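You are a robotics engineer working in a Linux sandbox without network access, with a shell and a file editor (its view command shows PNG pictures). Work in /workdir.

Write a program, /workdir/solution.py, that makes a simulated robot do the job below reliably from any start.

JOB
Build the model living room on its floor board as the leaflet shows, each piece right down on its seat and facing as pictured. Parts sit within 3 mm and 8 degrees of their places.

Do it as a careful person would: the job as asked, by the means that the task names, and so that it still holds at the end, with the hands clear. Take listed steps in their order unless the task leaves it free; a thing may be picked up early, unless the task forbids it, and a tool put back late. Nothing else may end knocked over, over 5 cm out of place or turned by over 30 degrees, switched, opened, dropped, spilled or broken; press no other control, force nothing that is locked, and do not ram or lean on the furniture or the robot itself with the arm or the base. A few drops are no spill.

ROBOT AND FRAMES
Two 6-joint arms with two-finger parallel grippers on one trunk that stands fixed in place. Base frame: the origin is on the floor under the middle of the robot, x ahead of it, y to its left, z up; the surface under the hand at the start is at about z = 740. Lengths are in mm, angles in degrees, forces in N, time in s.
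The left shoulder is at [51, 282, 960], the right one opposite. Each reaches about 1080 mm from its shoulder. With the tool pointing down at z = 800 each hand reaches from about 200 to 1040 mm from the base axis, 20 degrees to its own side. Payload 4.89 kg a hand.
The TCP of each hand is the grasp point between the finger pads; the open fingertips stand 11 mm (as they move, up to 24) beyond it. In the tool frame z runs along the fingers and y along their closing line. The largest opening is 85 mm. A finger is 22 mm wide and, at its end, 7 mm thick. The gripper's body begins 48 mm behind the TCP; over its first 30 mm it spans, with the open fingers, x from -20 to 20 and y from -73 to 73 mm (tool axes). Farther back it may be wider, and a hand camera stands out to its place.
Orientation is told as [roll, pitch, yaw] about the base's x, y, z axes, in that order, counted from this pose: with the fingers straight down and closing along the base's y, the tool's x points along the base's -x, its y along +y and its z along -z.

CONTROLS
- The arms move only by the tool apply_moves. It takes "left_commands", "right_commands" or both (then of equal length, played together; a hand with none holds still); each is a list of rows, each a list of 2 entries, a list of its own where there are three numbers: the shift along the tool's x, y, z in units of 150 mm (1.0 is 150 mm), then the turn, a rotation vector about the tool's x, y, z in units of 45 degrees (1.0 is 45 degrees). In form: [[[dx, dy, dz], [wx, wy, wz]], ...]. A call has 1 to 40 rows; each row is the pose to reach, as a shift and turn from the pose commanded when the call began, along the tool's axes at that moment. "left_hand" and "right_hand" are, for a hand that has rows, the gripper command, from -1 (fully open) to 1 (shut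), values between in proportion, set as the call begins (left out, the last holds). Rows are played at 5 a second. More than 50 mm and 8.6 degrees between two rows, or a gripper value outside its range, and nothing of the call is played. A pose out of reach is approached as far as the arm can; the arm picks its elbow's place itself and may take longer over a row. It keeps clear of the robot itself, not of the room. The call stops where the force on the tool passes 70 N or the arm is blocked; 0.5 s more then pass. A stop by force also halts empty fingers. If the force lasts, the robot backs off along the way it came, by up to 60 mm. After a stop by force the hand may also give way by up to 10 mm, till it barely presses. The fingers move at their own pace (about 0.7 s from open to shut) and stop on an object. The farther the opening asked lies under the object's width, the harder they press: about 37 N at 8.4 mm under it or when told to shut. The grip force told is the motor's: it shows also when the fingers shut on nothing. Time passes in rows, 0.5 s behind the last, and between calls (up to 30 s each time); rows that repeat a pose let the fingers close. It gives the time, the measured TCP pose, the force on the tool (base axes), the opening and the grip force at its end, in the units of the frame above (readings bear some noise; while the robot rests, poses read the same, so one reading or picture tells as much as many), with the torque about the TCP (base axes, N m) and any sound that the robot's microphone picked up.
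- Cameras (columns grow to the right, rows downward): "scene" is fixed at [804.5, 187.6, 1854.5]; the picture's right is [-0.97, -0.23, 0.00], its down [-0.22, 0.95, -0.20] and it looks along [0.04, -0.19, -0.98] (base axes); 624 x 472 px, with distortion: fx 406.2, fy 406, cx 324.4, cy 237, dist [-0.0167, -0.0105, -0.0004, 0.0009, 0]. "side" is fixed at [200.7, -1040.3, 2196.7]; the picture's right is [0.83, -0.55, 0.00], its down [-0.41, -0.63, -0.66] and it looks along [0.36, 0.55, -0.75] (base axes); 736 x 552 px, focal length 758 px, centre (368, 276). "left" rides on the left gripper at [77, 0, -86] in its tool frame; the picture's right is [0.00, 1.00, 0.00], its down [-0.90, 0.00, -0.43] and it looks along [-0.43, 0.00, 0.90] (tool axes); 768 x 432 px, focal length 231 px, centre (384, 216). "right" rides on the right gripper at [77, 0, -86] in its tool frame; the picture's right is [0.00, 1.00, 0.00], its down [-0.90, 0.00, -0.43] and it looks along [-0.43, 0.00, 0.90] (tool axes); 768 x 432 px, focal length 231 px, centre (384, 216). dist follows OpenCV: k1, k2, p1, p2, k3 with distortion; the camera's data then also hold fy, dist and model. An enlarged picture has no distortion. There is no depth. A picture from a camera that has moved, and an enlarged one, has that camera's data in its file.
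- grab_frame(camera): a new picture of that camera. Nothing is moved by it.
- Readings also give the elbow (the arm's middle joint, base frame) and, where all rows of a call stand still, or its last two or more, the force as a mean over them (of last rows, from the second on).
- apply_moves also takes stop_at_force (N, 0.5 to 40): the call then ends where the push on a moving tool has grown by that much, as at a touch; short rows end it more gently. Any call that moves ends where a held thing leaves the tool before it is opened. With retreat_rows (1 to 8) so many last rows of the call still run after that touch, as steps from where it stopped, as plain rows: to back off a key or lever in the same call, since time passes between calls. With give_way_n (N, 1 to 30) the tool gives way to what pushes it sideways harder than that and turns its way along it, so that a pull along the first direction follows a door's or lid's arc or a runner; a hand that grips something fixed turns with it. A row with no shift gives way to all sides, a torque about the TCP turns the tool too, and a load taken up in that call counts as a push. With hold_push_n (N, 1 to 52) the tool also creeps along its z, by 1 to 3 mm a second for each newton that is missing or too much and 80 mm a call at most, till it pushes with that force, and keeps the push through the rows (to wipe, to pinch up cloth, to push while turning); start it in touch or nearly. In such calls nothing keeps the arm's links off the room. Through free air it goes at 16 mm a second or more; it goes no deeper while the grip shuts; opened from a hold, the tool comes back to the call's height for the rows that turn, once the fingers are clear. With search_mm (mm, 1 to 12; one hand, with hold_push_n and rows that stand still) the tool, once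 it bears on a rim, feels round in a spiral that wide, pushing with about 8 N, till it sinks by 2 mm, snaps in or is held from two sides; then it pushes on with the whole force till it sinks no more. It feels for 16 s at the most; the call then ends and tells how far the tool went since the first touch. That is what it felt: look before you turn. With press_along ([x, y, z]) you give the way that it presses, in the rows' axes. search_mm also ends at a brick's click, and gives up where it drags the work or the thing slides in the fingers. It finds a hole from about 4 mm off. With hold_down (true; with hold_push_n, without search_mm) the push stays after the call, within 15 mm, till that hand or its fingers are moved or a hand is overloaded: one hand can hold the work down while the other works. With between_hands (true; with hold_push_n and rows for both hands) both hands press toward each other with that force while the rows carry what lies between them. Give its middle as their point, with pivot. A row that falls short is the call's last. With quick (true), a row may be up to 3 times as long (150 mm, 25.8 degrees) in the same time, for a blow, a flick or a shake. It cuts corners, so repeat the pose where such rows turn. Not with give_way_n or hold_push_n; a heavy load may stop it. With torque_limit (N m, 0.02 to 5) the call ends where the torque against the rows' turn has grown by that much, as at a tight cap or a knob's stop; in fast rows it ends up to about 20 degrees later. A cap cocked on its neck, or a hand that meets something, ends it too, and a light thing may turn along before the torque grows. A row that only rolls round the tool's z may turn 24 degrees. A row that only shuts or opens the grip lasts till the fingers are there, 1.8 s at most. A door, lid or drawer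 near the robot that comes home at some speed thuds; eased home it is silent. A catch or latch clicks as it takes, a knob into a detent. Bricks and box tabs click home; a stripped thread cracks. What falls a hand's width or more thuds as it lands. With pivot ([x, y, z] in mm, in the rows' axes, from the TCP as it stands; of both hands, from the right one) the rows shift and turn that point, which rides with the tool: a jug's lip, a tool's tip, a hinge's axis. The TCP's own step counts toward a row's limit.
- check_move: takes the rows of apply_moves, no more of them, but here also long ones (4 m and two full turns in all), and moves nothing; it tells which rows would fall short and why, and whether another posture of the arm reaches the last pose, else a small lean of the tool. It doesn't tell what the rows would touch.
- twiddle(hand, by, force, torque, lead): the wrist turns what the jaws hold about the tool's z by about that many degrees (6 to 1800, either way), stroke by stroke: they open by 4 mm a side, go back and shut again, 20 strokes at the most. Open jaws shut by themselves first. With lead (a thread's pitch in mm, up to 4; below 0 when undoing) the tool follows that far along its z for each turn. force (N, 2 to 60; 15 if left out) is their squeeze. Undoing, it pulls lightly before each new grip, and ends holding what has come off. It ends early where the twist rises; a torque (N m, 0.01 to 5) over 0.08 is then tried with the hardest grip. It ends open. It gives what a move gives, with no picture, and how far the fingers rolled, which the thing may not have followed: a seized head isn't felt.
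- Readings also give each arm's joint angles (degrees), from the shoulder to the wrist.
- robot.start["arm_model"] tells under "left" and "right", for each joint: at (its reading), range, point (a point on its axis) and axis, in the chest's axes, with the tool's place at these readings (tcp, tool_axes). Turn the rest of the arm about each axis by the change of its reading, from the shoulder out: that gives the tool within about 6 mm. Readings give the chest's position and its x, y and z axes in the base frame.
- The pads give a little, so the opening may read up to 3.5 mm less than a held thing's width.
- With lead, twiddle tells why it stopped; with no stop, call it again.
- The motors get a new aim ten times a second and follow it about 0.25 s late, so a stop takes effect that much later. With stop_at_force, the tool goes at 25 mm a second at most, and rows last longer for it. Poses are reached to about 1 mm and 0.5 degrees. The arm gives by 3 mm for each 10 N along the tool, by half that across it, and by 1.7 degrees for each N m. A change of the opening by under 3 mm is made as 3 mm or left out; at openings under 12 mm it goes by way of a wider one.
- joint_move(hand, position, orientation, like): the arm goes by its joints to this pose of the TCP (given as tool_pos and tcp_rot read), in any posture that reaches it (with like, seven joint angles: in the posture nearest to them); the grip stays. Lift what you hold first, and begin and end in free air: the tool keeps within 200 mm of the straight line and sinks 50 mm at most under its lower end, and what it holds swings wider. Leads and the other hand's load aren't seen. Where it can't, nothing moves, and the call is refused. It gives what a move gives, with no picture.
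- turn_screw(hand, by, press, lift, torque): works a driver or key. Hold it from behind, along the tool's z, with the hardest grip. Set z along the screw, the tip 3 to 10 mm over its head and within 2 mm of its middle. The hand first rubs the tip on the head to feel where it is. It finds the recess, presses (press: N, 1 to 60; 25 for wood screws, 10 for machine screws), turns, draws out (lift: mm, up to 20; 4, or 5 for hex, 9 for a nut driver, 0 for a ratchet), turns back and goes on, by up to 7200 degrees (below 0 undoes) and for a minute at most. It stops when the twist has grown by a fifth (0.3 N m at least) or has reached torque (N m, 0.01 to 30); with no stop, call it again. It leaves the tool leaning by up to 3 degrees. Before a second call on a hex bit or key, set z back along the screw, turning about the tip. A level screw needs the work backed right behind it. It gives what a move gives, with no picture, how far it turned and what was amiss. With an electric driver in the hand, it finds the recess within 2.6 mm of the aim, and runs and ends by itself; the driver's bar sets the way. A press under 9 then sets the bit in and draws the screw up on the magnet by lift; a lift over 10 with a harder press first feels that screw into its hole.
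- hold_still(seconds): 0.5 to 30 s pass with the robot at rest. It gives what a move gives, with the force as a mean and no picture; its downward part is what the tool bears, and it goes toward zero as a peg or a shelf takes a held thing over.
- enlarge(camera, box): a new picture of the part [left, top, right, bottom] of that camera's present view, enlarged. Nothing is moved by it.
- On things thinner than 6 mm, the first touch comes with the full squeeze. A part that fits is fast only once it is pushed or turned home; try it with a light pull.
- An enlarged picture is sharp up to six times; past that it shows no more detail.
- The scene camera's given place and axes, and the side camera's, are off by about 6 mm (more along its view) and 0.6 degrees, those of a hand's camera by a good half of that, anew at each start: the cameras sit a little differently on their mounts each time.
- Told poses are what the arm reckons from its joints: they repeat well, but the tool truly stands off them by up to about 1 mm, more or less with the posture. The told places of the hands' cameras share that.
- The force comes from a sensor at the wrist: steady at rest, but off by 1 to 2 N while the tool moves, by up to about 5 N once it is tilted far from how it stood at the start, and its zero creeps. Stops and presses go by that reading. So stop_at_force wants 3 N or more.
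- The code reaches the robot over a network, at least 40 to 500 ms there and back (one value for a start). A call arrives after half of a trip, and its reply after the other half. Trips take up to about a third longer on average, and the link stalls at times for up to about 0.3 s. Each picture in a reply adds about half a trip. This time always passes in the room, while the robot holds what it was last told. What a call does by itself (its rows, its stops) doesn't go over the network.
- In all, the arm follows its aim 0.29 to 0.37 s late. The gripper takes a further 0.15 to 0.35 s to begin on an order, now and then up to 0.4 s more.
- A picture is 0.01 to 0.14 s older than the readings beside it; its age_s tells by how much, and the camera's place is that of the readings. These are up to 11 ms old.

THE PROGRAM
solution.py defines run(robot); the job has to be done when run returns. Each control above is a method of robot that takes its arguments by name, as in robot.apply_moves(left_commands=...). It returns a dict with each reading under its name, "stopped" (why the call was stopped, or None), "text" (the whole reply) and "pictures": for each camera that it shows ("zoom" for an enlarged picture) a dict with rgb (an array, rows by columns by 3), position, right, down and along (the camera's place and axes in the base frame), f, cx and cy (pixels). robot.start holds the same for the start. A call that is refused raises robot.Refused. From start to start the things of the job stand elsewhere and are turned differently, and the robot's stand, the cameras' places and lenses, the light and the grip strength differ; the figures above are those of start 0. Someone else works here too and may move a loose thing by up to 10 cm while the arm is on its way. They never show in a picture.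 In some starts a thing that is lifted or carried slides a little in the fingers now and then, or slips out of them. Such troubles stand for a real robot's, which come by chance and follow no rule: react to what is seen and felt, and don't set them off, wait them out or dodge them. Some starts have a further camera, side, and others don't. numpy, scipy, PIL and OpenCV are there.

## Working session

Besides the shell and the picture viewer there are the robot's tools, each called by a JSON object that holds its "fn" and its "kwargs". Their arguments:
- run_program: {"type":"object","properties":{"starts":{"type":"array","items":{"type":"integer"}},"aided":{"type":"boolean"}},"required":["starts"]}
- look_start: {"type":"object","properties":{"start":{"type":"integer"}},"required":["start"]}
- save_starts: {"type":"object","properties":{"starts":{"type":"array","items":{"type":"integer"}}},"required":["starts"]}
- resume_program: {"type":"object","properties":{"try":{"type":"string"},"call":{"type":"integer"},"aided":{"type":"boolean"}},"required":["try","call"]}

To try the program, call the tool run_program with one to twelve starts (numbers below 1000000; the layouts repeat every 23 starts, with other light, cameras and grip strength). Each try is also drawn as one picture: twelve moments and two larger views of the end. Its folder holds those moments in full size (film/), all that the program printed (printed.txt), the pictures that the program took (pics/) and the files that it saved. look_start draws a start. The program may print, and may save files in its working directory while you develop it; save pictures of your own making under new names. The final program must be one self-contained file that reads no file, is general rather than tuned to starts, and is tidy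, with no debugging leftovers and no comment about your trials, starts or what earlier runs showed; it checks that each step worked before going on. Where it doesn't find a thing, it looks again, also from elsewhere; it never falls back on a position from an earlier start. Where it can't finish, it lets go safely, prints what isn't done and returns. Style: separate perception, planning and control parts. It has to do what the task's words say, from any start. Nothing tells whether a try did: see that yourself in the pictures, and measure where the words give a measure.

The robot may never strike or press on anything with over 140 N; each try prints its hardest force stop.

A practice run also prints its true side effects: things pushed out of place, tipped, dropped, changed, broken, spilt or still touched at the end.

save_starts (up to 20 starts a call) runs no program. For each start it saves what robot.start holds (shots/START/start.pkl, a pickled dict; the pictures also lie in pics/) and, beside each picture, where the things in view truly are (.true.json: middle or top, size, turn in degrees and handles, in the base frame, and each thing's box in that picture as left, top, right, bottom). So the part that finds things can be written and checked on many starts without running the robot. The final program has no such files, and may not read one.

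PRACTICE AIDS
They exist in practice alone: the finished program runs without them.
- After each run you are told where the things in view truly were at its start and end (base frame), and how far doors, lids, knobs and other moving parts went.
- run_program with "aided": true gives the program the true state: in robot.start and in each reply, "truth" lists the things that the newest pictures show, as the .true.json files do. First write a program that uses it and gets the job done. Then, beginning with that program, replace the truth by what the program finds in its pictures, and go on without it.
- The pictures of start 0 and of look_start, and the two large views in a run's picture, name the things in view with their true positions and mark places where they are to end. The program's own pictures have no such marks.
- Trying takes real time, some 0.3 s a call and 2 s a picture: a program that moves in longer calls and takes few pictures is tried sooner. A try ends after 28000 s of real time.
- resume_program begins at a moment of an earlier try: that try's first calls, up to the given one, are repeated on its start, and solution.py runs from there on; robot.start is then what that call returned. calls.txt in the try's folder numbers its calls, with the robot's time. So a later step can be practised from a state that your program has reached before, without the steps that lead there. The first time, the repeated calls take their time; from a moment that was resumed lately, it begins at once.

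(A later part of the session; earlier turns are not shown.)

```bash
cd /workdir && cat runs/010_start2/trace.txt | sed 's/  */ /g; s/\[ /[/g; s/-0\.0/0/g; s/\b0\.0/0/g' | cut -c1-150
```

```text
 search leaflet x1 q0.59 [1095.6 28.3 740.3] [0 0 1.0]
cal [0.86, 0.84, 0.86, 0.88, 0.92, 0.87] [0.8 0.2 1.1 -0.3 -0.1 -0.2] [0.4 2.2 2.7 -0.2 0.3 -0.2] [-0.3 0.2 0.3] [864.6 -73.8 740.2 0 0 0.1] pads 0.73
 search pouffe x1 q0.61 [801.6 -322.9 740.1] [0 0 1.0]
 search pouffe x1 q0.61 [801.6 -322.9 740.1] [0 0 1.0]
 search pouffe x3 q0.60 [801.0 -322.3 770.8] [0 0 -1.0]
== pouffe #0 call 25 t 44 real 93
 near p18 pouffe q0.91 sh1.00 [-0.4 0.8 0]
 plan [801.3 -322.1] r w40 o58/51 tilt0 tip[0 0 6.1] skew0 lean0 sl179/41 c0.5
 near p20 pouffe q0.85 sh1.00 [0.1 -0.1 0]
 held p21 s0.96 len137 [-0.1 0.1 0.3 -0.2 -0.2 0] gap [39.6]
 held p22 s1.00 len137 [0 0 0.1 0.1 -0.1 0] gap [39.6]
 held p23 s0.99 len136 [0.2 0.1 -0.5 -0.2 0.6 -0.2] gap [39.6]
 board s0.91 len1578 [-0.4 0 -0.1]
 stop: stopped in row 15 (right hand): the force on the tool changed by as much as was asked; the commanded pose now 
 lower 0.9 off [0 0.2 0.9 0.1 0.3 0] F [0.1 -0.2 0.1]
 board s0.89 len2112 [-0.1 0.1 0.1]
 SEATED True p25 s1.00 len174 [0.2 -0.2 0.8 0 0.1 0]
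== coffee table #0 call 43 t 101 real 128
 near p27 coffee table q0.96 sh1.00 [-0.1 0.1 0]
 plan [641.2 -222.2] r w52 o70/63 tilt0 tip[0 0 26.5] skew0 lean0 sl313/90 c1.0
 near p29 coffee table q1.00 sh1.00 [0.3 -0.1 0]
 held p30 s1.00 len268 [-0.3 0.1 0.7 -0.3 -0.2 -0.3] gap [52.0]
 held p31 s0.97 len260 [-0.2 -0.1 0.4 0 -0.3 0.1] gap [52.0]
 held p32 s1.00 len270 [0 0.1 -0.1 0 0.3 0] gap [52.0]
 board s0.93 len1112 [-0.4 -0.2 -0.2]
 stop: stopped in row 12 (right hand): the force on the tool changed by as much as was asked; the commanded pose now 
 lower 3.2 off [-0.4 -0.1 3.2 0 0.2 0] F [0 0.2 0.8]
 board s0.91 len1418 [-0.2 -0.2 0.1]
 SEATED False p34 s0.98 len311 [0 0 3.3 0.2 0.1 0]
== sofa base #0 call 61 t 124 real 152
 near p36 sofa base q0.93 sh1.00 [0.5 -0.2 0]
 plan [626.4 194.7] r w58 o76/69 tilt10 tip[0 0 16.1] skew0 lean0 sl120/21 c0.9
 near p38 sofa base q0.93 sh1.00 [0.1 0 0.1]
 held p39 s0.94 len1035 [-0.1 0.1 0.1 -0.2 0.2 0.2] gap [58.0]
 held p40 s0.92 len1035 [0 0 0.1 0 -0.1 0] gap [58.0]
 held p41 s0.95 len1035 [0 -0.1 0 0 0 0] gap [58.0]
 board s0.88 len500 [-0.1 0.3 -0.5]
 stop: stopped in row 13 (right hand): the force on the tool changed by as much as was asked; the commanded pose now 
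 lower 3.7 off [0.4 -0.1 3.7 0 -0.2 0.2] F [0.1 0.4 1.0]
 board s0.74 len1015 [-0.1 0.2 -0.3]
 SEATED False p43 s0.97 len1090 [0.3 0.3 3.4 0.1 0 0.1]
== seat cushion #0 call 81 t 160 real 184
 near p45 seat cushion q0.95 sh1.00 [0.2 -0.2 0.2]
 plan [849.4 174.1] VIA [684.6 226.2] l w59 o77/70 tilt0 tip[0 0 3.4] skew0 lean0 sl100/275 c2.5
 near p47 seat cushion q0.98 sh1.00 [0.4 -0.2 -0.1]
 held p48 s1.00 len160 [-0.4 0 1.4 0 0.6 0] gap [59.2]
 held p49 s1.00 len161 [-0.3 0 0.5 0.2 -0.2 0.2] gap [59.2]
 held p50 s1.00 len161 [0.2 -0.2 -0.2 0.1 -0.2 0.1] gap [59.2]
 board s0.95 len410 [-1.1 -0.2 -0.3]
 stop: stopped in row 12 (left hand): the force on the tool changed by as much as was asked; the commanded pose now l
 lower -1.1 off [-0.5 -0.2 -1.1 0.2 0.3 0.1] F [0.1 -0.3 -0.2]
 near p52 seat cushion q0.95 sh1.00 [0.5 -0.2 0.1]
 plan [685.1 226.1] r w42 o60/53 tilt0 tip[-13.5 0 3.4] skew0 lean0 sl36/25 c2.6
 near p54 seat cushion q0.91 sh1.00 [0.5 -0.3 0.1]
 held p55 s1.00 len162 [-0.8 0.1 0.6 0 -0.1 -0.1] gap [42.0]
 held p56 s0.84 len161 [-0.1 0 0.2 -0.1 -0.1 0.2] gap [42.0]
 held p57 s1.00 len162 [0.1 0 -0.3 0.1 -0.1 -0.1] gap [42.0]
 board s0.82 len1438 [-0.1 -0.1 -0.2]
 stop: stopped in row 14 (right hand): the force on the tool changed by as much as was asked; the commanded pose now 
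 lower 4.2 off [0.2 0.2 4.2 0.1 0.2 -0.4] F [0.4 0 0.6]
 board s0.88 len1622 [-0.2 0.1 -0.6]
 SEATED False p59 s1.00 len211 [0.8 0.4 3.5 0.4 0.1 -0.3]
== seat cushion #0 call 117 t 220 real 242
 near p61 seat cushion q0.96 sh1.00 [-0.7 0.2 -0.4]
 plan [932.9 236.7] l w42 o60/53 tilt5 tip[15.0 0 3.4] skew0 lean0 sl46/12 c4.0
 near p63 seat cushion q0.97 sh1.00 [0.1 0 0.1]
 held p64 s1.00 len155 [-1.0 0 -0.1 0.1 0 -0.3] gap [42.0]
 held p65 s0.96 len152 [-0.2 -0.1 0.2 0 0.7 -0.3] gap [42.0]
 held p66 s1.00 len152 [0.2 0.1 0 -0.1 -0.9 0] gap [42.0]
 board s0.74 len1530 [0.2 0.1 -0.1]
 stop: stopped in row 14 (left hand): the force on the tool changed by as much as was asked; the commanded pose now l
 lower 3.6 off [0.1 0 3.6 -0.2 -0.1 0.1] F [0.2 -0.2 1.4]
 board s0.86 len2132 [0.1 -0.2 -0.1]
 SEATED False p68 s0.99 len214 [0 -0.2 3.4 -0.3 0 0.1]
== sofa arm #0 call 136 t 252 real 272
 near p70 sofa arm q0.93 sh1.00 [0.6 -0.3 -1.5]
 plan [783.5 308.8] l w58 o76/66 tilt40 tip[-9.0 0 12.9] skew0 lean0 sl175/16 c3.3
 near p72 sofa arm q0.96 sh1.00 [0.6 0 0]
 held p73 s0.96 len115 [0.3 0 0.3 0 0 -0.1] gap [58.0]
 held p74 s0.91 len115 [-0.5 0 0.3 0 0.2 0] gap [58.0]
 held p75 s0.99 len115 [-0.1 0.1 0.2 -0.1 0.1 0] gap [58.0]
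 board s0.86 len1480 [0 -0.3 -0.2]
 stop: stopped in row 14 (left hand): the force on the tool changed by as much as was asked; the commanded pose now l
 lower 3.7 off [0 0.7 3.7 -0.4 0 0.1] F [1.1 -0.2 0]
 board s0.87 len1532 [0.1 -0.4 -0.2]
 SEATED True p77 s0.72 len184 [0.4 -0.8 1.3 -2.1 -0.1 0.1]
== sofa arm #0 call 154 t 281 real 298
 near p79 sofa arm q0.93 sh1.00 [-0.4 -0.1 -1.3]
 plan [844.6 384.3] l w58 o70/64 tilt0 tip[3.0 0 6.9] skew0 lean0 sl140/6 c3.7
 near p81 sofa arm q0.84 sh1.00 [0.7 -0.4 -0.2]
 held p82 s1.00 len127 [-0.1 0 0.7 0.2 -2.4 0.2] gap [58.0]
 held p83 s1.00 len128 [-0.2 0 0.3 0 -0.3 0.1] gap [58.0]
 held p84 s1.00 len125 [-0.1 0 -0.2 -0.1 2.0 -0.1] gap [58.0]
 board s0.55 len845 [0.2 0 -0.4]
 stop: stopped in row 13 (left hand): the force on the tool changed by as much as was asked; the commanded pose now l
 lower 4.2 off [0.3 0.2 4.2 0.1 -0.2 0.3] F [-0.4 -1.0 1.0]
 board s0.86 len1038 [0.2 0.2 -0.1]
 SEATED False p86 s0.92 len181 [0.3 0.8 3.0 -0.1 -0.1 0.4]
== trunk #0 call 172 t 305 real 320
 near p88 trunk q0.96 sh1.00 [-0.1 -0.1 -0.4]
 plan [980.2 -513.9] r w50 o68/61 tilt5 tip[0 1.5 4.6] skew0 lean0 sl18/195 c0.8
 near p90 trunk q0.91 sh1.00 [0.5 0.7 0.1]
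 held p91 s0.99 len256 [0.4 0 1.1 0.1 0.5 0.1] gap [50.0]
 held p92 s0.99 len257 [0 0 0.2 0 -1.2 0.1] gap [50.0]
 held p93 s1.00 len256 [0.1 -0.1 -0.4 -0.1 0.4 0.1] gap [50.0]
 board s0.86 len1790 [-0.6 -0.2 0]
 stop: stopped in row 14 (right hand): the force on the tool changed by as much as was asked; the commanded pose now 
 lower 0.5 off [-0.3 0.2 0.5 0.1 0.2 -0.3] F [0.2 -0.2 1.0]
 board s0.92 len2028 [-0.5 0.1 -0.2]
 SEATED True p95 s1.00 len308 [-0.3 0.2 0.3 0.1 0 -0.2]
== side table #0 call 191 t 339 real 351
 near p97 side table q0.93 sh1.00 [0.3 -0.3 0]
 plan [736.7 -390.9] r w40 o58/51 tilt0 tip[0 0 30.8] skew0 lean0 sl248/29 c0.1
 near p99 side table q0.90 sh1.00 [0.6 0.2 0]
 held p100 s0.97 len244 [-0.1 0 -0.1 -0.1 -0.2 0] gap [39.2]
 held p101 s0.97 len246 [0 0.1 0 -0.1 0 0] gap [39.2]
 held p102 s0.98 len244 [0.2 0 -0.2 0 -0.1 -0.1] gap [39.2]
 board s0.86 len1492 [-0.2 -0.1 -0.4]
 stop: stopped in row 15 (right hand): the force on the tool changed by as much as was asked; the commanded pose now 
 lower 0.3 off [0.2 0.3 0.3 -0.1 0 -0.5] F [-0.3 0 1.1]
 board s0.84 len1658 [0.2 -0.3 -0.2]
 SEATED True p104 s1.00 len268 [0.2 0.2 0.5 0 0.2 0]
== sofa back #0 call 209 t 363 real 378
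 near p106 sofa back q0.97 sh1.00 [0 -0.4 -0.6]
 plan [936.8 357.2] l w14 o32/25 tilt35 tip[6.0 0 22.4] skew0 lean0 sl86/17 c2.1
 near p108 sofa back q0.90 sh1.00 [0.5 0.9 0.1]
 held p109 s0.95 len258 [-0.5 -0.1 0.7 0 0.8 -0.1] gap [14.0]
 held p110 s0.97 len243 [0.1 0 0 0 -0.5 0] gap [14.0]
 held p111 s0.99 len241 [-0.1 0 -0.1 0 -0.2 0] gap [14.0]
 board s0.68 len990 [0.2 0 -0.2]
 stop: stopped in row 13 (left hand): the force on the tool changed by as much as was asked; the commanded pose now l
 lower 3.9 off [0.2 -0.1 3.9 0 -0.1 -0.2] F [-0.5 -0.5 0]
 board s0.71 len1035 [0.1 0.1 -0.3]
 SEATED False p113 s0.97 len298 [0.6 -0.3 3.5 -0.4 0 -0.2]
== lamp stand #0 call 228 t 396 real 411
 near p115 lamp stand q0.85 sh1.00 [0.8 0.4 1.0]
 plan [883.1 -300.5] r w13 o31/24 tilt25 tip[4.5 0 69.5] skew0 lean0 sl195/30 c0.8
 near p117 lamp stand q0.85 sh1.00 [0 0 -0.1]
 held p118 s0.94 len536 [-0.1 0 0.5 0.3 0.2 -0.4] gap [12.8]
 held p119 s0.95 len534 [-0.4 0 0.5 -0.1 0.2 -0.2] gap [12.8]
 held p120 s0.99 len536 [-0.1 -0.1 0.1 0.3 0 0.6] gap [12.8]
 board s0.70 len585 [-0.1 0.1 0.3]
 stop: stopped in row 14 (right hand): the force on the tool changed by as much as was asked; the commanded pose now 
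 lower 0.3 off [0.6 0.1 0.3 0.1 -0.1 0.2] F [-0.9 -1.1 1.4]
 board s0.80 len740 [-0.4 0.7 -0.6]
 SEATED True p122 s0.99 len588 [-0.7 0.6 -0.4 -0.1 0.2 -0.2]
== sideboard #0 call 247 t 428 real 444
 near p124 sideboard q0.93 sh1.00 [0.9 -0.1 0.1]
 plan [982.7 -363.9] r w32 o50/43 tilt15 tip[-3.0 0 42.8] skew0 lean0 sl17/217 c1.5
 near p126 sideboard q0.77 sh1.00 [0.3 -0.3 0.1]
 held p127 s0.92 len392 [0 0 0.8 -0.1 -0.1 -0.2] gap [32.0]
 held p128 s0.99 len392 [0 0 0 0 0.3 -0.1] gap [32.0]
 held p129 s0.99 len394 [0.3 0 -0.1 0 -0.4 0] gap [32.0]
 board s0.95 len1118 [-0.3 -0.2 0]
 stop: stopped in row 15 (right hand): the force on the tool changed by as much as was asked; the commanded pose now 
 lower 0.2 off [1.2 0.1 0.2 -0.2 -0.1 0.2] F [-1.3 -0.8 1.3]
 board s0.95 len1412 [0 -0.4 0.3]
 SEATED True p131 s1.00 len449 [0.8 -0.1 -0.1 0 0 0.2]
== tree #0 call 265 t 454 real 474
 near p133 tree q0.83 sh1.00 [-0.3 0.3 0]
 plan [761.0 -504.1] r w28 o46/39 tilt0 tip[0 0 13.5] skew0 lean0 sl221/41 c0.1
 near p135 tree q0.84 sh1.00 [0.6 0 0]
 held p136 s0.87 len138 [0 0 0.4 0 -0.1 0.1] gap [27.6]
 held p137 s0.91 len138 [-0.1 0.1 0.2 0.1 -0.1 0] gap [27.6]
 held p138 s0.98 len139 [-0.1 -0.2 0.3 -0.1 0.2 0.1] gap [27.6]
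 board s0.80 len625 [-0.2 -0.1 0.1]
 stop: stopped in row 15 (right hand): the force on the tool changed by as much as was asked; the commanded pose now 
 lower 1.1 off [-0.1 -0.2 1.1 0.1 0 0] F [-0.5 -0.5 1.9]
 board s0.80 len935 [0.1 -0.3 -0.2]
 SEATED True p140 s0.99 len136 [-0.1 0.2 0.3 0.1 0.1 0]
== armchair #0 call 283 t 478 real 500
 near p142 armchair q0.78 sh1.00 [-0.2 0.4 0.2]
 plan [662.8 -362.8] r w56 o74/67 tilt0 tip[0 3.0 35.2] skew0 lean0 sl317/107 c1.7
 near p144 armchair q0.74 sh1.00 [0.3 0 0]
 held p145 s0.81 len540 [0 0 0.8 0.1 -0.3 -0.1] gap [55.6]
 held p146 s0.81 len534 [0 -0.1 0 0.1 -0.3 0.2] gap [55.6]
 held p147 s0.87 len540 [0.1 0 -0.3 -0.1 0.3 -0.2] gap [55.6]
 board s0.83 len642 [-0.2 -0.2 -0.2]
 stop: stopped in row 15 (right hand): the force on the tool changed by as much as was asked; the commanded pose now 
 lower 0.6 off [0.2 0 0.6 0 0 -0.1] F [-0.6 0.2 1.1]
 board s0.86 len785 [-0.2 -0.3 0]
 SEATED True p149 s0.81 len579 [-0.1 0.2 0.4 0.1 0.3 -0.2]
== fireplace wall #0 call 301 t 504 real 527
 near p151 fireplace wall q0.97 sh1.00 [0.1 0 0]
 plan [1077.8 -309.3] VIA [654.6 -403.8] r w20 o56/31 tilt0 tip[0 0 93.3] skew28 lean0 sl14/317 c1.8
 near p153 fireplace wall q0.94 sh1.00 [-0.2 0.1 0.2]
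 stop: stopped in row 2 (right hand): the held thing left the tool; the commanded pose is now the measured one
 held p154 s0.94 len542 [0.4 -0.1 1.8 -0.7 0 -0.2] gap [20.0]
 held p155 s0.94 len542 [-0.1 0 0 0.1 0.2 0] gap [20.0]
 held p156 s0.95 len542 [0.1 0.2 -0.1 0 0 0] gap [20.0]
 board s0.00 len0 [0 0 0]
 stop: stopped in row 11 (right hand): the force on the tool changed by as much as was asked; the commanded pose now 
 lower 1.2 off [0.9 0.2 1.2 0.1 -0.2 0] F [-0.3 -0.4 0.8]
 near p158 fireplace wall q0.21 sh1.00 [0.5 0.3 0]
fireplace wall: it isn't where it was
== fireplace wall #1 call 324 t 537 real 563
 search fireplace wall x1 q0.90 [654.6 -404.1 740.2] [0 0 1.0]
 near p170 fireplace wall q0.98 sh1.00 [0.2 0.6 -0.1]
 plan [654.8 -403.5] r w20 o38/31 tilt40 tip[-8.0 0 99.3] skew0 lean3 sl299/13 c3.9
 near p172 fireplace wall q0.91 sh1.00 [0.3 0.1 0.3]
 held p173 s0.88 len240 [-0.6 -0.4 1.1 0 0.2 0.3] gap [20.0]
 held p174 s0.89 len240 [-0.3 0 0.5 0.1 0.3 0.1] gap [20.0]
 held p175 s0.88 len240 [0.1 0.1 0.4 0 -0.2 0.1] gap [20.0]
 board s0.91 len1275 [-0.1 0 -0.5]
 stop: stopped in row 15 (right hand): the force on the tool changed by as much as was asked; the commanded pose now 
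 lower -1.5 off [-0.6 0.7 -1.5 0.3 0 0.1] F [-1.7 0.4 0.7]
 board s0.91 len1282 [0.1 -0.2 -0.4]
 SEATED True p177 s1.00 len605 [0.2 -0.8 0 -0.2 0.1 0.1]
== window wall #0 call 353 t 585 real 621
 near p179 window wall q0.81 sh1.00 [0.4 -0.3 0.1]
 plan [1028.1 245.8] VIA [864.6 316.2] l w20 o50/31 tilt0 tip[0 0 84.3] skew20 lean0 sl21/105 c0.9
 near p180 window wall q0.77 sh1.00 [-0.5 0.1 0]
 held p181 s0.91 len335 [18.2 0.2 3.3 0.3 1.0 -0.2] gap [20.0]
 held p182 s0.89 len332 [0 -0.1 -1.1 -0.1 -0.6 0] gap [20.0]
 held p182 s0.87 len332 [0 0 -0.3 0 -0.2 0] gap [20.0]
 board s0.00 len0 [0 0 0]
 stop: stopped in row 13 (left hand): the force on the tool changed by as much as was asked; the commanded pose now l
 lower -0.5 off [0.9 -0.2 -0.5 -0.2 -0.2 0.3] F [0 -0.4 0.4]
 near p184 window wall q0.37 sh1.00 [0 5.6 0.2]
 plan [864.6 321.9] l w20 o38/31 tilt50 tip[-84.0 0 90.3] skew0 lean3 sl89/9 c6.8
 near p186 window wall q0.88 sh1.00 [0.7 12.8 0]
window wall: it has been moved
== window wall #1 call 376 t 629 real 661
 search window wall x1 q0.55 [864.8 334.6 740.0] [0 0 1.0]
 search window wall x1 q0.55 [864.8 334.6 740.0] [0 0 1.0]
 search window wall x5 q0.79 [864.8 335.0 854.7] [0 0 -1.0]
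 near p198 window wall q0.68 sh1.00 [0.5 -0.8 0.1]
 plan [865.4 334.1] l w20 o38/31 tilt50 tip[-84.0 0 90.3] skew0 lean3 sl85/9 c6.8
 near p200 window wall q0.92 sh1.00 [0.2 0.5 0]
 held p201 s0.99 len625 [0.2 0 0.6 -0.1 0 0.1] gap [20.0]
 held p202 s0.96 len625 [0 0 -0.1 0.2 -0.1 0.2] gap [20.0]
 held p203 s0.99 len628 [-0.4 0 0.2 -0.1 0.1 -0.2] gap [20.0]
 board s0.83 len1040 [0.2 0 -0.6]
 stop: stopped in row 14 (left hand): the force on the tool changed by as much as was asked; the commanded pose now l
 lower 0.7 off [0.6 -0.3 0.7 -0.4 -0.2 0.1] F [0.2 -0.6 0.2]
 board s0.97 len1245 [0.3 0.1 -0.3]
 SEATED True p205 s0.86 len2705 [-0.1 0.7 0 0 0.4 0.5]
== lamp shade #0 call 405 t 694 real 888
 near p207 lamp shade q0.99 sh1.00 [-0.8 0.5 0]
 plan [843.9 -449.9] r w35 o53/46 tilt25 tip[2.3 1.9 8.5] skew0 lean0 sl229/28 c1.1
 near p209 lamp shade q0.94 sh1.00 [0.4 -0.5 0]
 held p210 s0.99 len139 [0.3 0 0.3 -0.1 -0.1 0.1] gap [32.8]
 held p211 s0.98 len139 [0 0 0.1 0 0 0] gap [32.8]
 held p212 s1.00 len139 [0 -0.1 0 0 -0.1 0] gap [32.8]
 board s1.00 len260 [-0.1 0.4 0.1]
 stop: stopped in row 14 (right hand): the force on the tool changed by as much as was asked; the commanded pose now 
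 lower 0.2 off [0.4 -0.1 0.2 0.1 -0.2 0] F [-1.4 -1.0 2.2]
 board s1.00 len278 [0.1 0.1 0]
 SEATED True p214 s1.00 len202 [0.2 0 0.4 0 0.1 0]
end calls 424 pics 214 t 725.2 real 926 cpu 320
```

View /workdir/runs/010_start2/film.png

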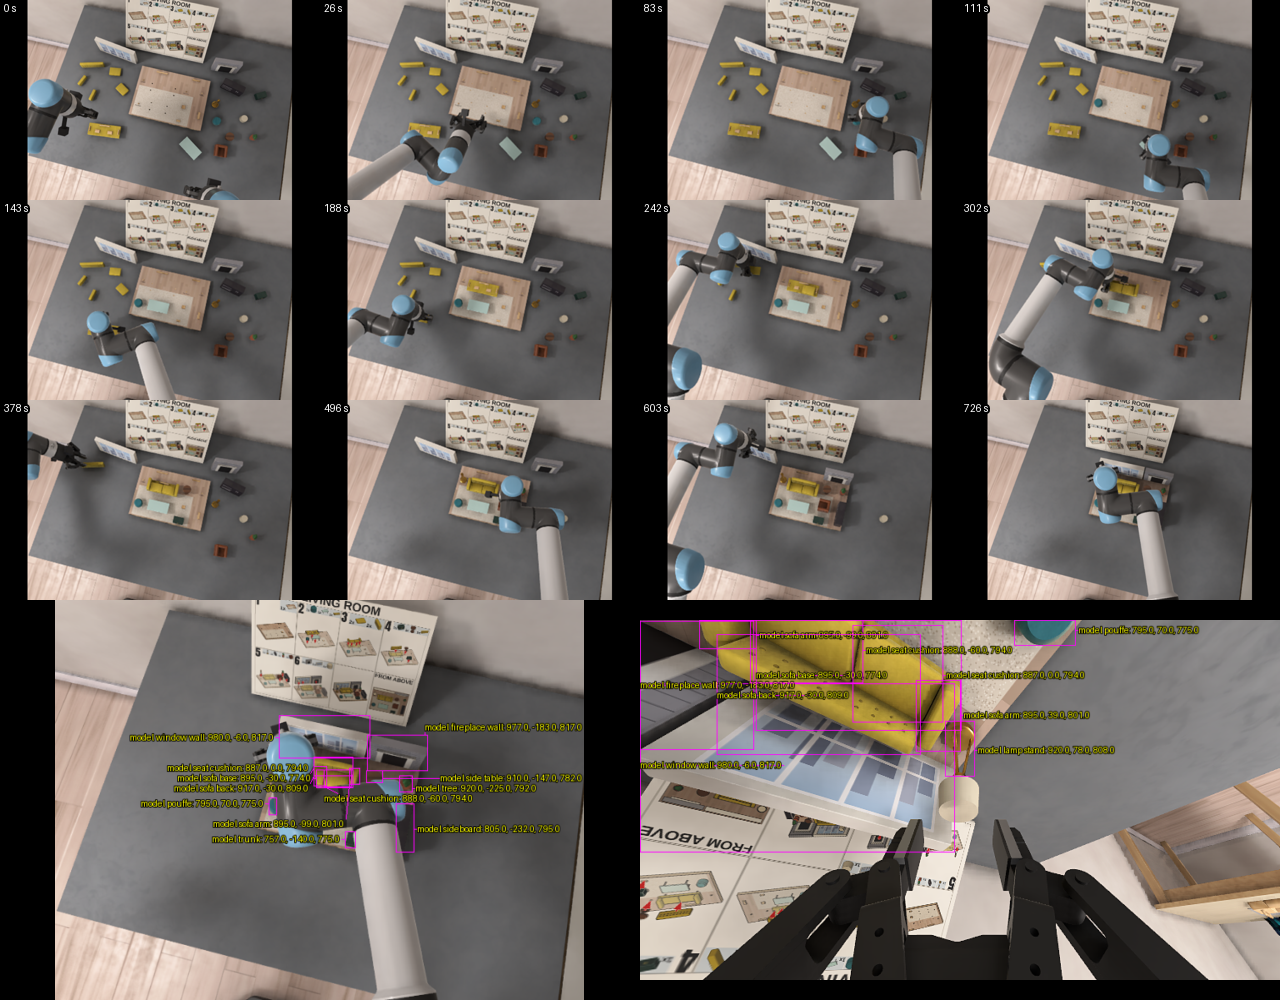

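```bash
cd /workdir && ls && wc -l src/*.py && cat src/p1_geometry.py src/p2_kit.py
```

```text
build.py
dev
ed.py
mont.py
pics
runs
shots
solution.py
src
start0
tmp
util.py
  183 src/p1_geometry.py
  222 src/p2_kit.py
  109 src/p3_robot.py
  407 src/p4a_view.py
  234 src/p4b_room.py
  371 src/p5_planning.py
  288 src/p6_control.py
   53 src/p7_job.py
 1867 total
"""Builds the model living room on its floor board.

Sections: geometry, the kit, the robot's model, perception, planning, control, the job.
Lengths are in mm and angles in degrees; poses are 4 x 4 matrices in the base frame.
"""
import functools
import itertools
from collections import namedtuple

import cv2
import numpy as np
from scipy import ndimage
from scipy.optimize import least_squares
from scipy.spatial import ConvexHull
from scipy.spatial.transform import Rotation

# ======================================================================================
# Geometry
# ======================================================================================

X, Y, Z = np.eye(3)


def unit(v):
    v = np.asarray(v, float)
    return v / np.maximum(np.linalg.norm(v, axis=-1, keepdims=True), 1e-12)


def pose(position=(0, 0, 0), axes=np.eye(3)):
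    out = np.eye(4)
    out[:3, :3], out[:3, 3] = axes, position
    return out


def shift(x=0.0, y=0.0, z=0.0):
    return pose((x, y, z))


def motion(twist, about=(0, 0, 0)):
    """The motion made of a shift twist[:3] and a rotation vector twist[3:] about a point."""
    axes = Rotation.from_rotvec(twist[3:], degrees=True).as_matrix()
    return pose(np.add(twist[:3], about) - axes @ about, axes)


def turn(axis, angle, about=(0, 0, 0)):
    return motion(np.r_[0, 0, 0, unit(axis) * angle], about)


def inverse(frame):
    return pose(-frame[:3, :3].T @ frame[:3, 3], frame[:3, :3].T)


def apply(frame, points):
    return np.asarray(points, float) @ frame[:3, :3].T + frame[:3, 3]


def turn_between(a, b):
    """The rotation vector, in base axes, that takes pose a to pose b."""
    return Rotation.from_matrix(b[:3, :3] @ a[:3, :3].T).as_rotvec(degrees=True)


def angle_between(a, b):
    cosine = (np.sum(a[:3, :3] * b[:3, :3]) - 1) / 2
    return np.degrees(np.arccos(np.clip(cosine, -1, 1)))


def swing(start, end, about=(0, 0, 0)):
    """The least rotation that takes one direction to another."""
    start, end = unit(start), unit(end)
    axis = np.cross(start, end)
    if np.linalg.norm(axis) < 1e-6:
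        axis = np.cross(start, X if abs(start[0]) < 0.9 else Y)
    return turn(axis, np.degrees(np.arccos(np.clip(start @ end, -1, 1))), about)


def heading(vector):
    return np.degrees(np.arctan2(vector[1], vector[0]))


def upright(frame):
    return frame[2, 2] > 0.9


def wrap(angle):
    return (angle + 180) % 360 - 180


def line(a, b, step=45.0, step_angle=8.0):
    """Evenly spaced poses from a (left out) to b."""
    twist = np.r_[b[:3, 3] - a[:3, 3], turn_between(a, b)]
    count = max(np.linalg.norm(twist[:3]) / step, np.linalg.norm(twist[3:]) / step_angle, 1)
    count = int(np.ceil(count))
    return [motion(twist * k / count, a[:3, 3]) @ a for k in range(1, count + 1)]


class Solid:
    """A convex body, given by its corners, with a paint name."""

    def __init__(self, corners, paint=None):
        hull = ConvexHull(corners)
        self.paint, self.volume = paint, hull.volume
        self.corners = hull.points[hull.vertices]
        self.triangles, self.normals = hull.points[hull.simplices], hull.equations[:, :3]
        self.planes = np.unique(np.round(hull.equations, 5) + 0.0, axis=0)
        face, corner = np.nonzero(hull.neighbors > np.arange(len(self.normals))[:, None])
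        sides = self.normals[np.c_[face, hull.neighbors[face, corner]]]
        ends = self.triangles[face[:, None], (corner[:, None] + [1, 2]) % 3]
        real = np.sum(sides[:, 0] * sides[:, 1], axis=1) < 0.99999
        self.edges, self.edge_sides = ends[real], sides[real]
        self.middle = (self.corners.min(0) + self.corners.max(0)) / 2
        self.radius = np.linalg.norm(self.corners - self.middle, axis=1).max()

    def distance(self, points):
        """About how far the points lie outside (below zero: inside)."""
        return (points @ self.planes[:, :3].T + self.planes[:, 3]).max(axis=-1)

    def hides(self, eye, points, grown=-0.05):
        """Which points the body, grown by a margin, hides from the eye."""
        rays = points - eye
        hidden = np.zeros(len(points), bool)
        miss = np.linalg.norm(np.cross(unit(rays), self.middle - eye), axis=1)
        near = miss < self.radius + 2 * abs(grown)
        if near.any():
            height = self.planes[:, :3] @ eye + self.planes[:, 3] - grown
            rate = rays[near] @ self.planes[:, :3].T + 1e-12
            crossing = -height / rate
            enters = np.where(rate < 0, crossing, 0).max(axis=1, initial=0)
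            leaves = np.where(rate > 0, crossing, 1).min(axis=1, initial=1)
            hidden[near] = enters < leaves
        return hidden

    def surface(self, spacing):
        """Points spread evenly over the faces, and their normals."""
        a, b, c = self.triangles.transpose(1, 0, 2)
        area = np.cumsum(np.linalg.norm(np.cross(b - a, c - a), axis=1) / 2)
        index = np.arange(max(4, int(area[-1] / spacing ** 2))) + 0.5
        face = np.searchsorted(area, index / len(index) * area[-1])
        share = index[:, None] * [0.7548777, 0.5698403] % 1
        share = np.where(share.sum(axis=1, keepdims=True) > 1, 1 - share, share)
        points = a[face] + share[:, :1] * (b - a)[face] + share[:, 1:] * (c - a)[face]
        return points, self.normals[face]

    def cloud(self, spacing):
        """Points on the faces, edges and corners, for clearance checks."""
        points = np.vstack([self.corners, along_edges(self.edges, spacing)[0],
                            self.surface(1.5 * spacing)[0]])
        return points[np.unique(np.round(2 * points / spacing), axis=0, return_index=True)[1]]


def along_edges(edges, spacing):
    """Evenly spaced points on a set of line segments, and the directions there."""
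    run = edges[:, 1] - edges[:, 0]
    length = np.linalg.norm(run, axis=1)
    total = np.cumsum(length)
    at = np.arange(spacing / 2, length.sum() - 1e-6, spacing)
    edge = np.searchsorted(total, at)
    direction = run[edge] / length[edge, None]
    return edges[edge, 1] - direction * (total[edge] - at)[:, None], direction


def block(xs, ys, zs, paint=None, rounding=0.0):
    """A box over three ranges (a single number: a width about zero), maybe with round edges."""
    spans = np.array([(-s / 2, s / 2) if np.isscalar(s) else sorted(s) for s in (xs, ys, zs)])
    corners = np.array(list(itertools.product(*(spans + [rounding, -rounding]))))
    if rounding:
        ball = unit([d for d in itertools.product((-1, -0.4, 0, 0.4, 1), repeat=3)
                     if np.abs(d).max() == 1 and (0 in d or np.abs(d).min() == 1)])
        corners = (corners[:, None] + rounding * ball).reshape(-1, 3)
    return Solid(corners, paint)


def lathe(profile, paint=None, at=np.eye(4), sides=32):
    """A turned body with the (radius, height) profile, placed at a pose."""
    angles = np.arange(sides) * 2 * np.pi / sides
    rings = [(r * np.cos(a), r * np.sin(a), z) for r, z in profile for a in angles]
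    return Solid(apply(at, rings), paint)


def rod(start, end, radius, paint=None, sides=12):
    run = np.subtract(end, start)
    profile = [(radius, 0), (radius, np.linalg.norm(run))]
    return lathe(profile, paint, pose(start) @ swing(Z, run), sides)



# ======================================================================================
# The kit and its leaflet
# ======================================================================================

class Paint(namedtuple("Paint", "hue hue_play strength brightness")):
    """A colour as ranges of hue, strength and brightness, all taken against the table's grey."""

    def likeness(self, bright, red, yellow):
        cos, sin = float(np.cos(np.radians(self.hue))), float(np.sin(np.radians(self.hue)))
        along, aside = red * cos + yellow * sin, np.abs(yellow * cos - red * sin)
        aside = np.maximum(aside - np.abs(along) * float(np.radians(self.hue_play)) - 0.02, 0)
        tint = aside ** 2 + (along - np.clip(along, *self.strength)) ** 2
        light = np.log(bright / np.clip(bright, *self.brightness))
        return 1 / (1 + tint / 0.04 ** 2 + (light / 0.12) ** 2)


PAINTS = {
    "yellow": Paint(76, 4, (0.55, 1.1), (60, 230)),
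    "button": Paint(75, 4, (0.55, 1.1), (30, 200)),
    "brass": Paint(63, 4, (0.5, 1.1), (45, 210)),
    "beech": Paint(61, 7, (0.3, 0.62), (50, 260)),
    "oak": Paint(48, 5, (0.18, 0.34), (100, 230)),
    "rug": Paint(52, 10, (0.06, 0.15), (125, 280)),
    "cream": Paint(65, 6, (0.13, 0.26), (95, 300)),
    "walnut": Paint(45, 3, (0.33, 0.62), (40, 125)),
    "leather": Paint(42, 3, (0.5, 1.0), (35, 130)),
    "clay": Paint(39, 3, (0.5, 0.95), (55, 165)),
    "leaf": Paint(148, 7, (0.28, 0.65), (45, 140)),
    "dark green": Paint(181, 10, (0.12, 0.34), (35, 100)),
    "mint": Paint(188, 14, (0.07, 0.15), (115, 280)),
    "teal": Paint(214, 5, (0.38, 0.8), (50, 160)),
    "glass": Paint(251, 12, (0.03, 0.25), (90, 300)),
    "charcoal": Paint(-22, 22, (0.055, 0.13), (35, 85)),
    "soot": Paint(0, 50, (0.0, 0.15), (10, 55)),
    "grey": Paint(-40, 35, (0.01, 0.07), (118, 215)),
    "white": Paint(50, 25, (0.01, 0.11), (135, 400)),
    "paper": Paint(52, 15, (0.03, 0.16), (150, 400)),
}


class Part:
    """A rigid thing. Its origin is the middle of its underside and its front is toward -y.

    It is gripped at its clamp (else its first solid), across one of the clamp_axes ("o": any
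    level one). marks tell its front; turns is how many ways round it looks the same (0: round).
    """

    def __init__(self, name, solids, clamp_axes="", marks=(), turns=1, shapeless=(), clamp=None):
        self.name, self.turns, self.marks = name, turns, list(marks)
        self.solids = [*solids, *shapeless]
        self.clamp, self.clamp_axes = clamp or solids[0], clamp_axes
        self.edges = np.vstack([solid.edges for solid in [*solids, *marks]])
        self.edge_sides = np.vstack([solid.edge_sides for solid in [*solids, *marks]])
        self.sharp = np.vecdot(self.edge_sides[:, 0], self.edge_sides[:, 1]) < 0.5
        self.hull = Solid(np.vstack([solid.corners for solid in self.solids]))
        self.middle, self.radius = self.hull.middle, self.hull.radius
        self.size = np.ptp(self.hull.corners, axis=0)
        self.volume = sum(solid.volume for solid in self.solids)
        self.balance = sum(solid.volume * solid.middle for solid in self.solids) / self.volume
        spacing = np.clip(self.radius / 20, 4, 12)
        self.cloud = np.vstack([solid.cloud(min(spacing, solid.radius / 4))
                                for solid in self.solids])
        skins = [(*solid.surface(self.radius / 14), solid.paint) for solid in self.solids + self.marks]
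        self.skin, self.skin_normals = (np.vstack([skin[k] for skin in skins]) for k in (0, 1))
        self.skin_paints = np.concatenate([[skin[2]] * len(skin[0]) for skin in skins])
        self.paints = [paint for paint in PAINTS if np.mean(self.skin_paints == paint) > 0.1]

    def shows(self, eye, points):
        """Which of its own points the part neither hides nor has in a joint."""
        hidden, touching = np.zeros(len(points), bool), 0
        for solid in self.solids + self.marks:
            if solid.radius > 5:
                hidden |= solid.hides(eye, points)
            if solid.volume > 1500:
                touching = touching + (solid.distance(points) < 0.12)
        return ~hidden & (touching < 2)

    def outline(self, eye, spacing):
        """Points on the contours and creases that show from the eye, and their directions."""
        facing = np.einsum("esk,ek->es", self.edge_sides, eye - self.edges[:, 0]) > 0
        drawn = (facing[:, 0] != facing[:, 1]) | (facing[:, 0] & self.sharp)
        points, directions = along_edges(self.edges[drawn], spacing)
        shown = self.shows(eye, points)
        return points[shown], directions[shown]

    def spins(self, frame):
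        """Whether, in this pose, a turn about the vertical makes no difference."""
        return self.turns == 0 and abs(frame[2, 2]) > 0.9

    def rests(self):
        """The poses in which it can lie on the plane z = 0, the upright one first."""
        found = {}
        for *normal, offset in sorted(map(tuple, self.hull.planes), key=lambda plane: plane[2]):
            rest = shift(z=-offset) @ swing(normal, -Z)
            around = apply(rest, self.balance) * [1, 1, 0] + 0.8 * np.array([X, -X, Y, -Y])
            if self.hull.distance(apply(inverse(rest), around)).max() < 0.02:
                side = {1: normal[:2], 2: np.abs(normal[:2])}.get(self.turns, ())
                found.setdefault(tuple(np.round(4 * np.r_[side, normal[2]])), rest)
        return list(found.values())

    def likes(self, frame, step=30):
        """The poses in which it looks as it does in this one."""
        count = self.turns or 360 // step
        return [frame @ turn(Z, 360 * k / count) for k in range(count)]


def tenon(x, y, width, depth, height, foot=0.0):
    shaft = block(width, depth, (0, 0.6 * height)).corners
    top = block(width - 2.8, depth - 2.8, (0, height)).corners
    return Solid(np.vstack([shaft, top]) + (x, y, foot), "beech")


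def peg(x, y):
    return lathe([(3.8, 0), (3.8, 2.9), (2.4, 6)], "beech", shift(x, y), 16)


def legs(x, y, radius, height, paint):
    return [lathe([(1.5, 0), (radius, 4), (radius, height)], paint, shift(a, b), 12)
            for a in (-x, x) for b in (-y, y)]


def patch(xs, y, zs, paint):
    return block(xs, (y - 0.2, y), zs, paint)


def bolster(start, end):
    length = np.linalg.norm(np.subtract(end, start))
    profile = [(5.1, 0), (6.86, 1.8), (6.86, length - 1.8), (5.1, length)]
    return lathe(profile, "leather", pose(start) @ swing(Z, np.subtract(end, start)), 24)


SOFA_DECK = 32.0
SOFA_BASE = Part("sofa base", [
    block(154, 58, (21.2, SOFA_DECK), "yellow", 2.5), *legs(60, 18, 2.9, 22, "beech"),
    *(tenon(x, -7.5, 24, 16, 6.3, SOFA_DECK) for x in (-30.3, 30.3)),
    *(tenon(x, 0, 6, 24, 6.3, SOFA_DECK) for x in (-69.2, 69.2)),
    tenon(0, 21.9, 50, 6, 6.3, SOFA_DECK)], "y")
CUSHION = Part("seat cushion", [block(59, 42, (0, 12.9), "yellow", 3.3)], "xyz", turns=2)
SOFA_ARM = Part("sofa arm", [block(15, 58, (0, 25.8), "yellow", 3.7)], "xyz", turns=2)
SOFA_BACK = Part("sofa back", [block(120.2, 14, (0, 41.7), "yellow", 3.2)], "yz", [
    rod((x, -7, z), (x, -7.2, z), 1.5, "button") for x in range(-48, 49, 12) for z in (21, 31)])
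COFFEE_TABLE = Part("coffee table", [
    block(100, 52, (34, 40), "mint", 1.0), *legs(40, 18, 2.6, 35, "grey")], "y", turns=2)
POUFFE = Part("pouffe", [
    lathe([(18.4, 0), (20, 1.5), (20, 25.6), (15.9, 30.7)], "teal")], "o", turns=0)
SIDE_TABLE = Part("side table", [
    lathe([(20, 37.8), (20, 44.9)], "walnut"), lathe([(4.65, 8.9), (4.65, 37.8)], "walnut"),
    lathe([(14, 0), (14, 8.9)], "walnut")], "o", turns=0)
TRUNK = Part("trunk", [block(49.7, 29.7, (0, 30.3), "dark green")], "xyz",
             [patch(5.7, -14.85, (12.5, 23.3), "brass")])
SIDEBOARD = Part("sideboard", [block(107.8, 31.8, (0, 69.6), "charcoal")], "yz", [
    *(patch((-49.8, 0.2), -15.9, (z - 1.2, z + 1.2), "white") for z in (19.4, 34.8, 50.2)),
    *(patch((x - 1, x + 1), -15.9, (37.8, 53.9), "white") for x in (23.3, 31.1))])
ARMCHAIR = Part("armchair", [
    *(bolster((x, -26.25, 45.75), (x, 25.4, 45.75)) for x in (-21.15, 21.15)),
    bolster((-25.9, 20.85, 45.75), (25.9, 20.85, 45.75)),
    *(block((16 * side, 25.9 * side), (-25.1, 27.2), (18, 45.75), "leather") for side in (-1, 1)),
    block(51.8, (17.4, 27.2), (18, 45.75), "leather"),
    block(31, (-24.5, 20), (17, 31), "leather", 3.0),
    block(51.8, (-26.25, 27.3), (0, 20.8), "leather", 2.5)], "x",
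    clamp=block(56, 48, (42.7, 48.7)))
TREE = Part("tree", [
    lathe([(11, 0), (14, 25.9)], "clay"), rod((0, 0, 25.9), (0, 0, 36), 2, "walnut")], "o",
    turns=0, clamp=lathe([(14, 21), (14, 27)]),
    shapeless=[lathe([(6, 38), (11, 44), (11, 57), (5, 63.5)], "leaf", sides=12)])
LAMP_STAND = Part("lamp stand", [
    lathe([(6.5, 71.9), (6.5, 88)], "brass"), lathe([(17, 0), (17, 9.1)], "brass"),
    lathe([(3.45, 88), (3.45, 94), (2, 97)], "brass", sides=16),
    *(rod(apply(turn(Z, a), (0, 13.2, 8.1)), apply(turn(Z, a), (0, 3.2, 72.9)), 1.5, "brass")
      for a in (0, 120, 240))], "o", turns=3)
LAMP_SHADE = Part("lamp shade", [lathe([(18, 0), (16, 24)], "cream")], "o", turns=0,
                  clamp=lathe([(17.4, 5), (17.4, 24)]))
WINDOW_WALL = Part("window wall", [block(212, 20, (0, 114.6), "white")], "y", [
    patch((x - 19, x + 19), -10, zs, "glass")
    for x in (-63.9, -21.3, 21.3, 63.9) for zs in ((12.3, 36.4), (39.3, 103.5))])
FIREPLACE_WALL = Part("fireplace wall", [
    block(131.8, 19.7, (0, 114.6), "grey"), block(93.9, (-16.6, -9.85), (83.8, 88.6), "white")],
    "y", [patch(87.5, -9.85, (0, 83.8), "white"), patch(59, -9.95, (0, 66.9), "soot")])

WALLS = (WINDOW_WALL, FIREPLACE_WALL)

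BOARD_HEIGHT = 19.0
HOLES = np.array([(x, y, BOARD_HEIGHT) for xs, ys in (((-86, -50), (5, 85)), ((12, 48), (-15, 105)))
                  for x in xs for y in ys])
BOARD_STUDS = [peg(-70, 145), peg(55, 153), peg(45, -72), peg(55, -150),
               tenon(-35, -75, 17.2, 17.2, 7.2), tenon(-108, -65, 9.8, 19.8, 6.1),
               tenon(-60, -157, 35.4, 11.4, 7.6), tenon(115, 69, 7.3, 59.3, 10),
               tenon(115, -108, 7.3, 39.2, 10)]
BOARD = Part("floor board", [
    block(260.2, 360.3, (0, BOARD_HEIGHT), "oak"),
    *(Solid(stud.corners + BOARD_HEIGHT * Z, "beech") for stud in BOARD_STUDS)], marks=[
    block((-126.2, 26.2), (-111.9, 167.8), (BOARD_HEIGHT, BOARD_HEIGHT + 0.12), "rug"),
    *(rod(hole, hole + 0.13 * Z, 3.1, "soot") for hole in HOLES)])
LEAFLET = Part("leaflet", [
    Solid(apply(turn(X, -30), block(424, (0, 3), (z, z + 38)).corners), "paper")
    for z in range(3, 300, 38)])

Seat = namedtuple("Seat", "part on pose")


def on_board(part, x, y, facing=-90, sunk=0.0):
    return Seat(part, BOARD, shift(x, y, BOARD_HEIGHT - sunk) @ turn(Z, facing))


def on_sofa(part, x, y):
    return Seat(part, SOFA_BASE, shift(x, y, SOFA_DECK))


# The leaflet's steps after the first, which is the board itself.
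STEPS = [
    [on_board(POUFFE, -70, 145), on_board(COFFEE_TABLE, -68, 45, sunk=8.0),
     on_board(SOFA_BASE, 30, 45, sunk=8.0)],
    [on_sofa(CUSHION, 30.3, -7.5), on_sofa(CUSHION, -30.3, -7.5),
     on_sofa(SOFA_ARM, 69.2, 0), on_sofa(SOFA_ARM, -69.2, 0)],
    [on_board(TRUNK, -108, -65), on_board(SIDE_TABLE, 45, -72), on_sofa(SOFA_BACK, 0, 21.9)],
    [on_board(LAMP_STAND, 55, 153), on_board(SIDEBOARD, -60, -157, 180),
     on_board(TREE, 55, -150), on_board(ARMCHAIR, -35, -75, 180)],
    [on_board(FIREPLACE_WALL, 115, -108), on_board(WINDOW_WALL, 115, 69),
     Seat(LAMP_SHADE, LAMP_STAND, shift(z=88))],
]
```

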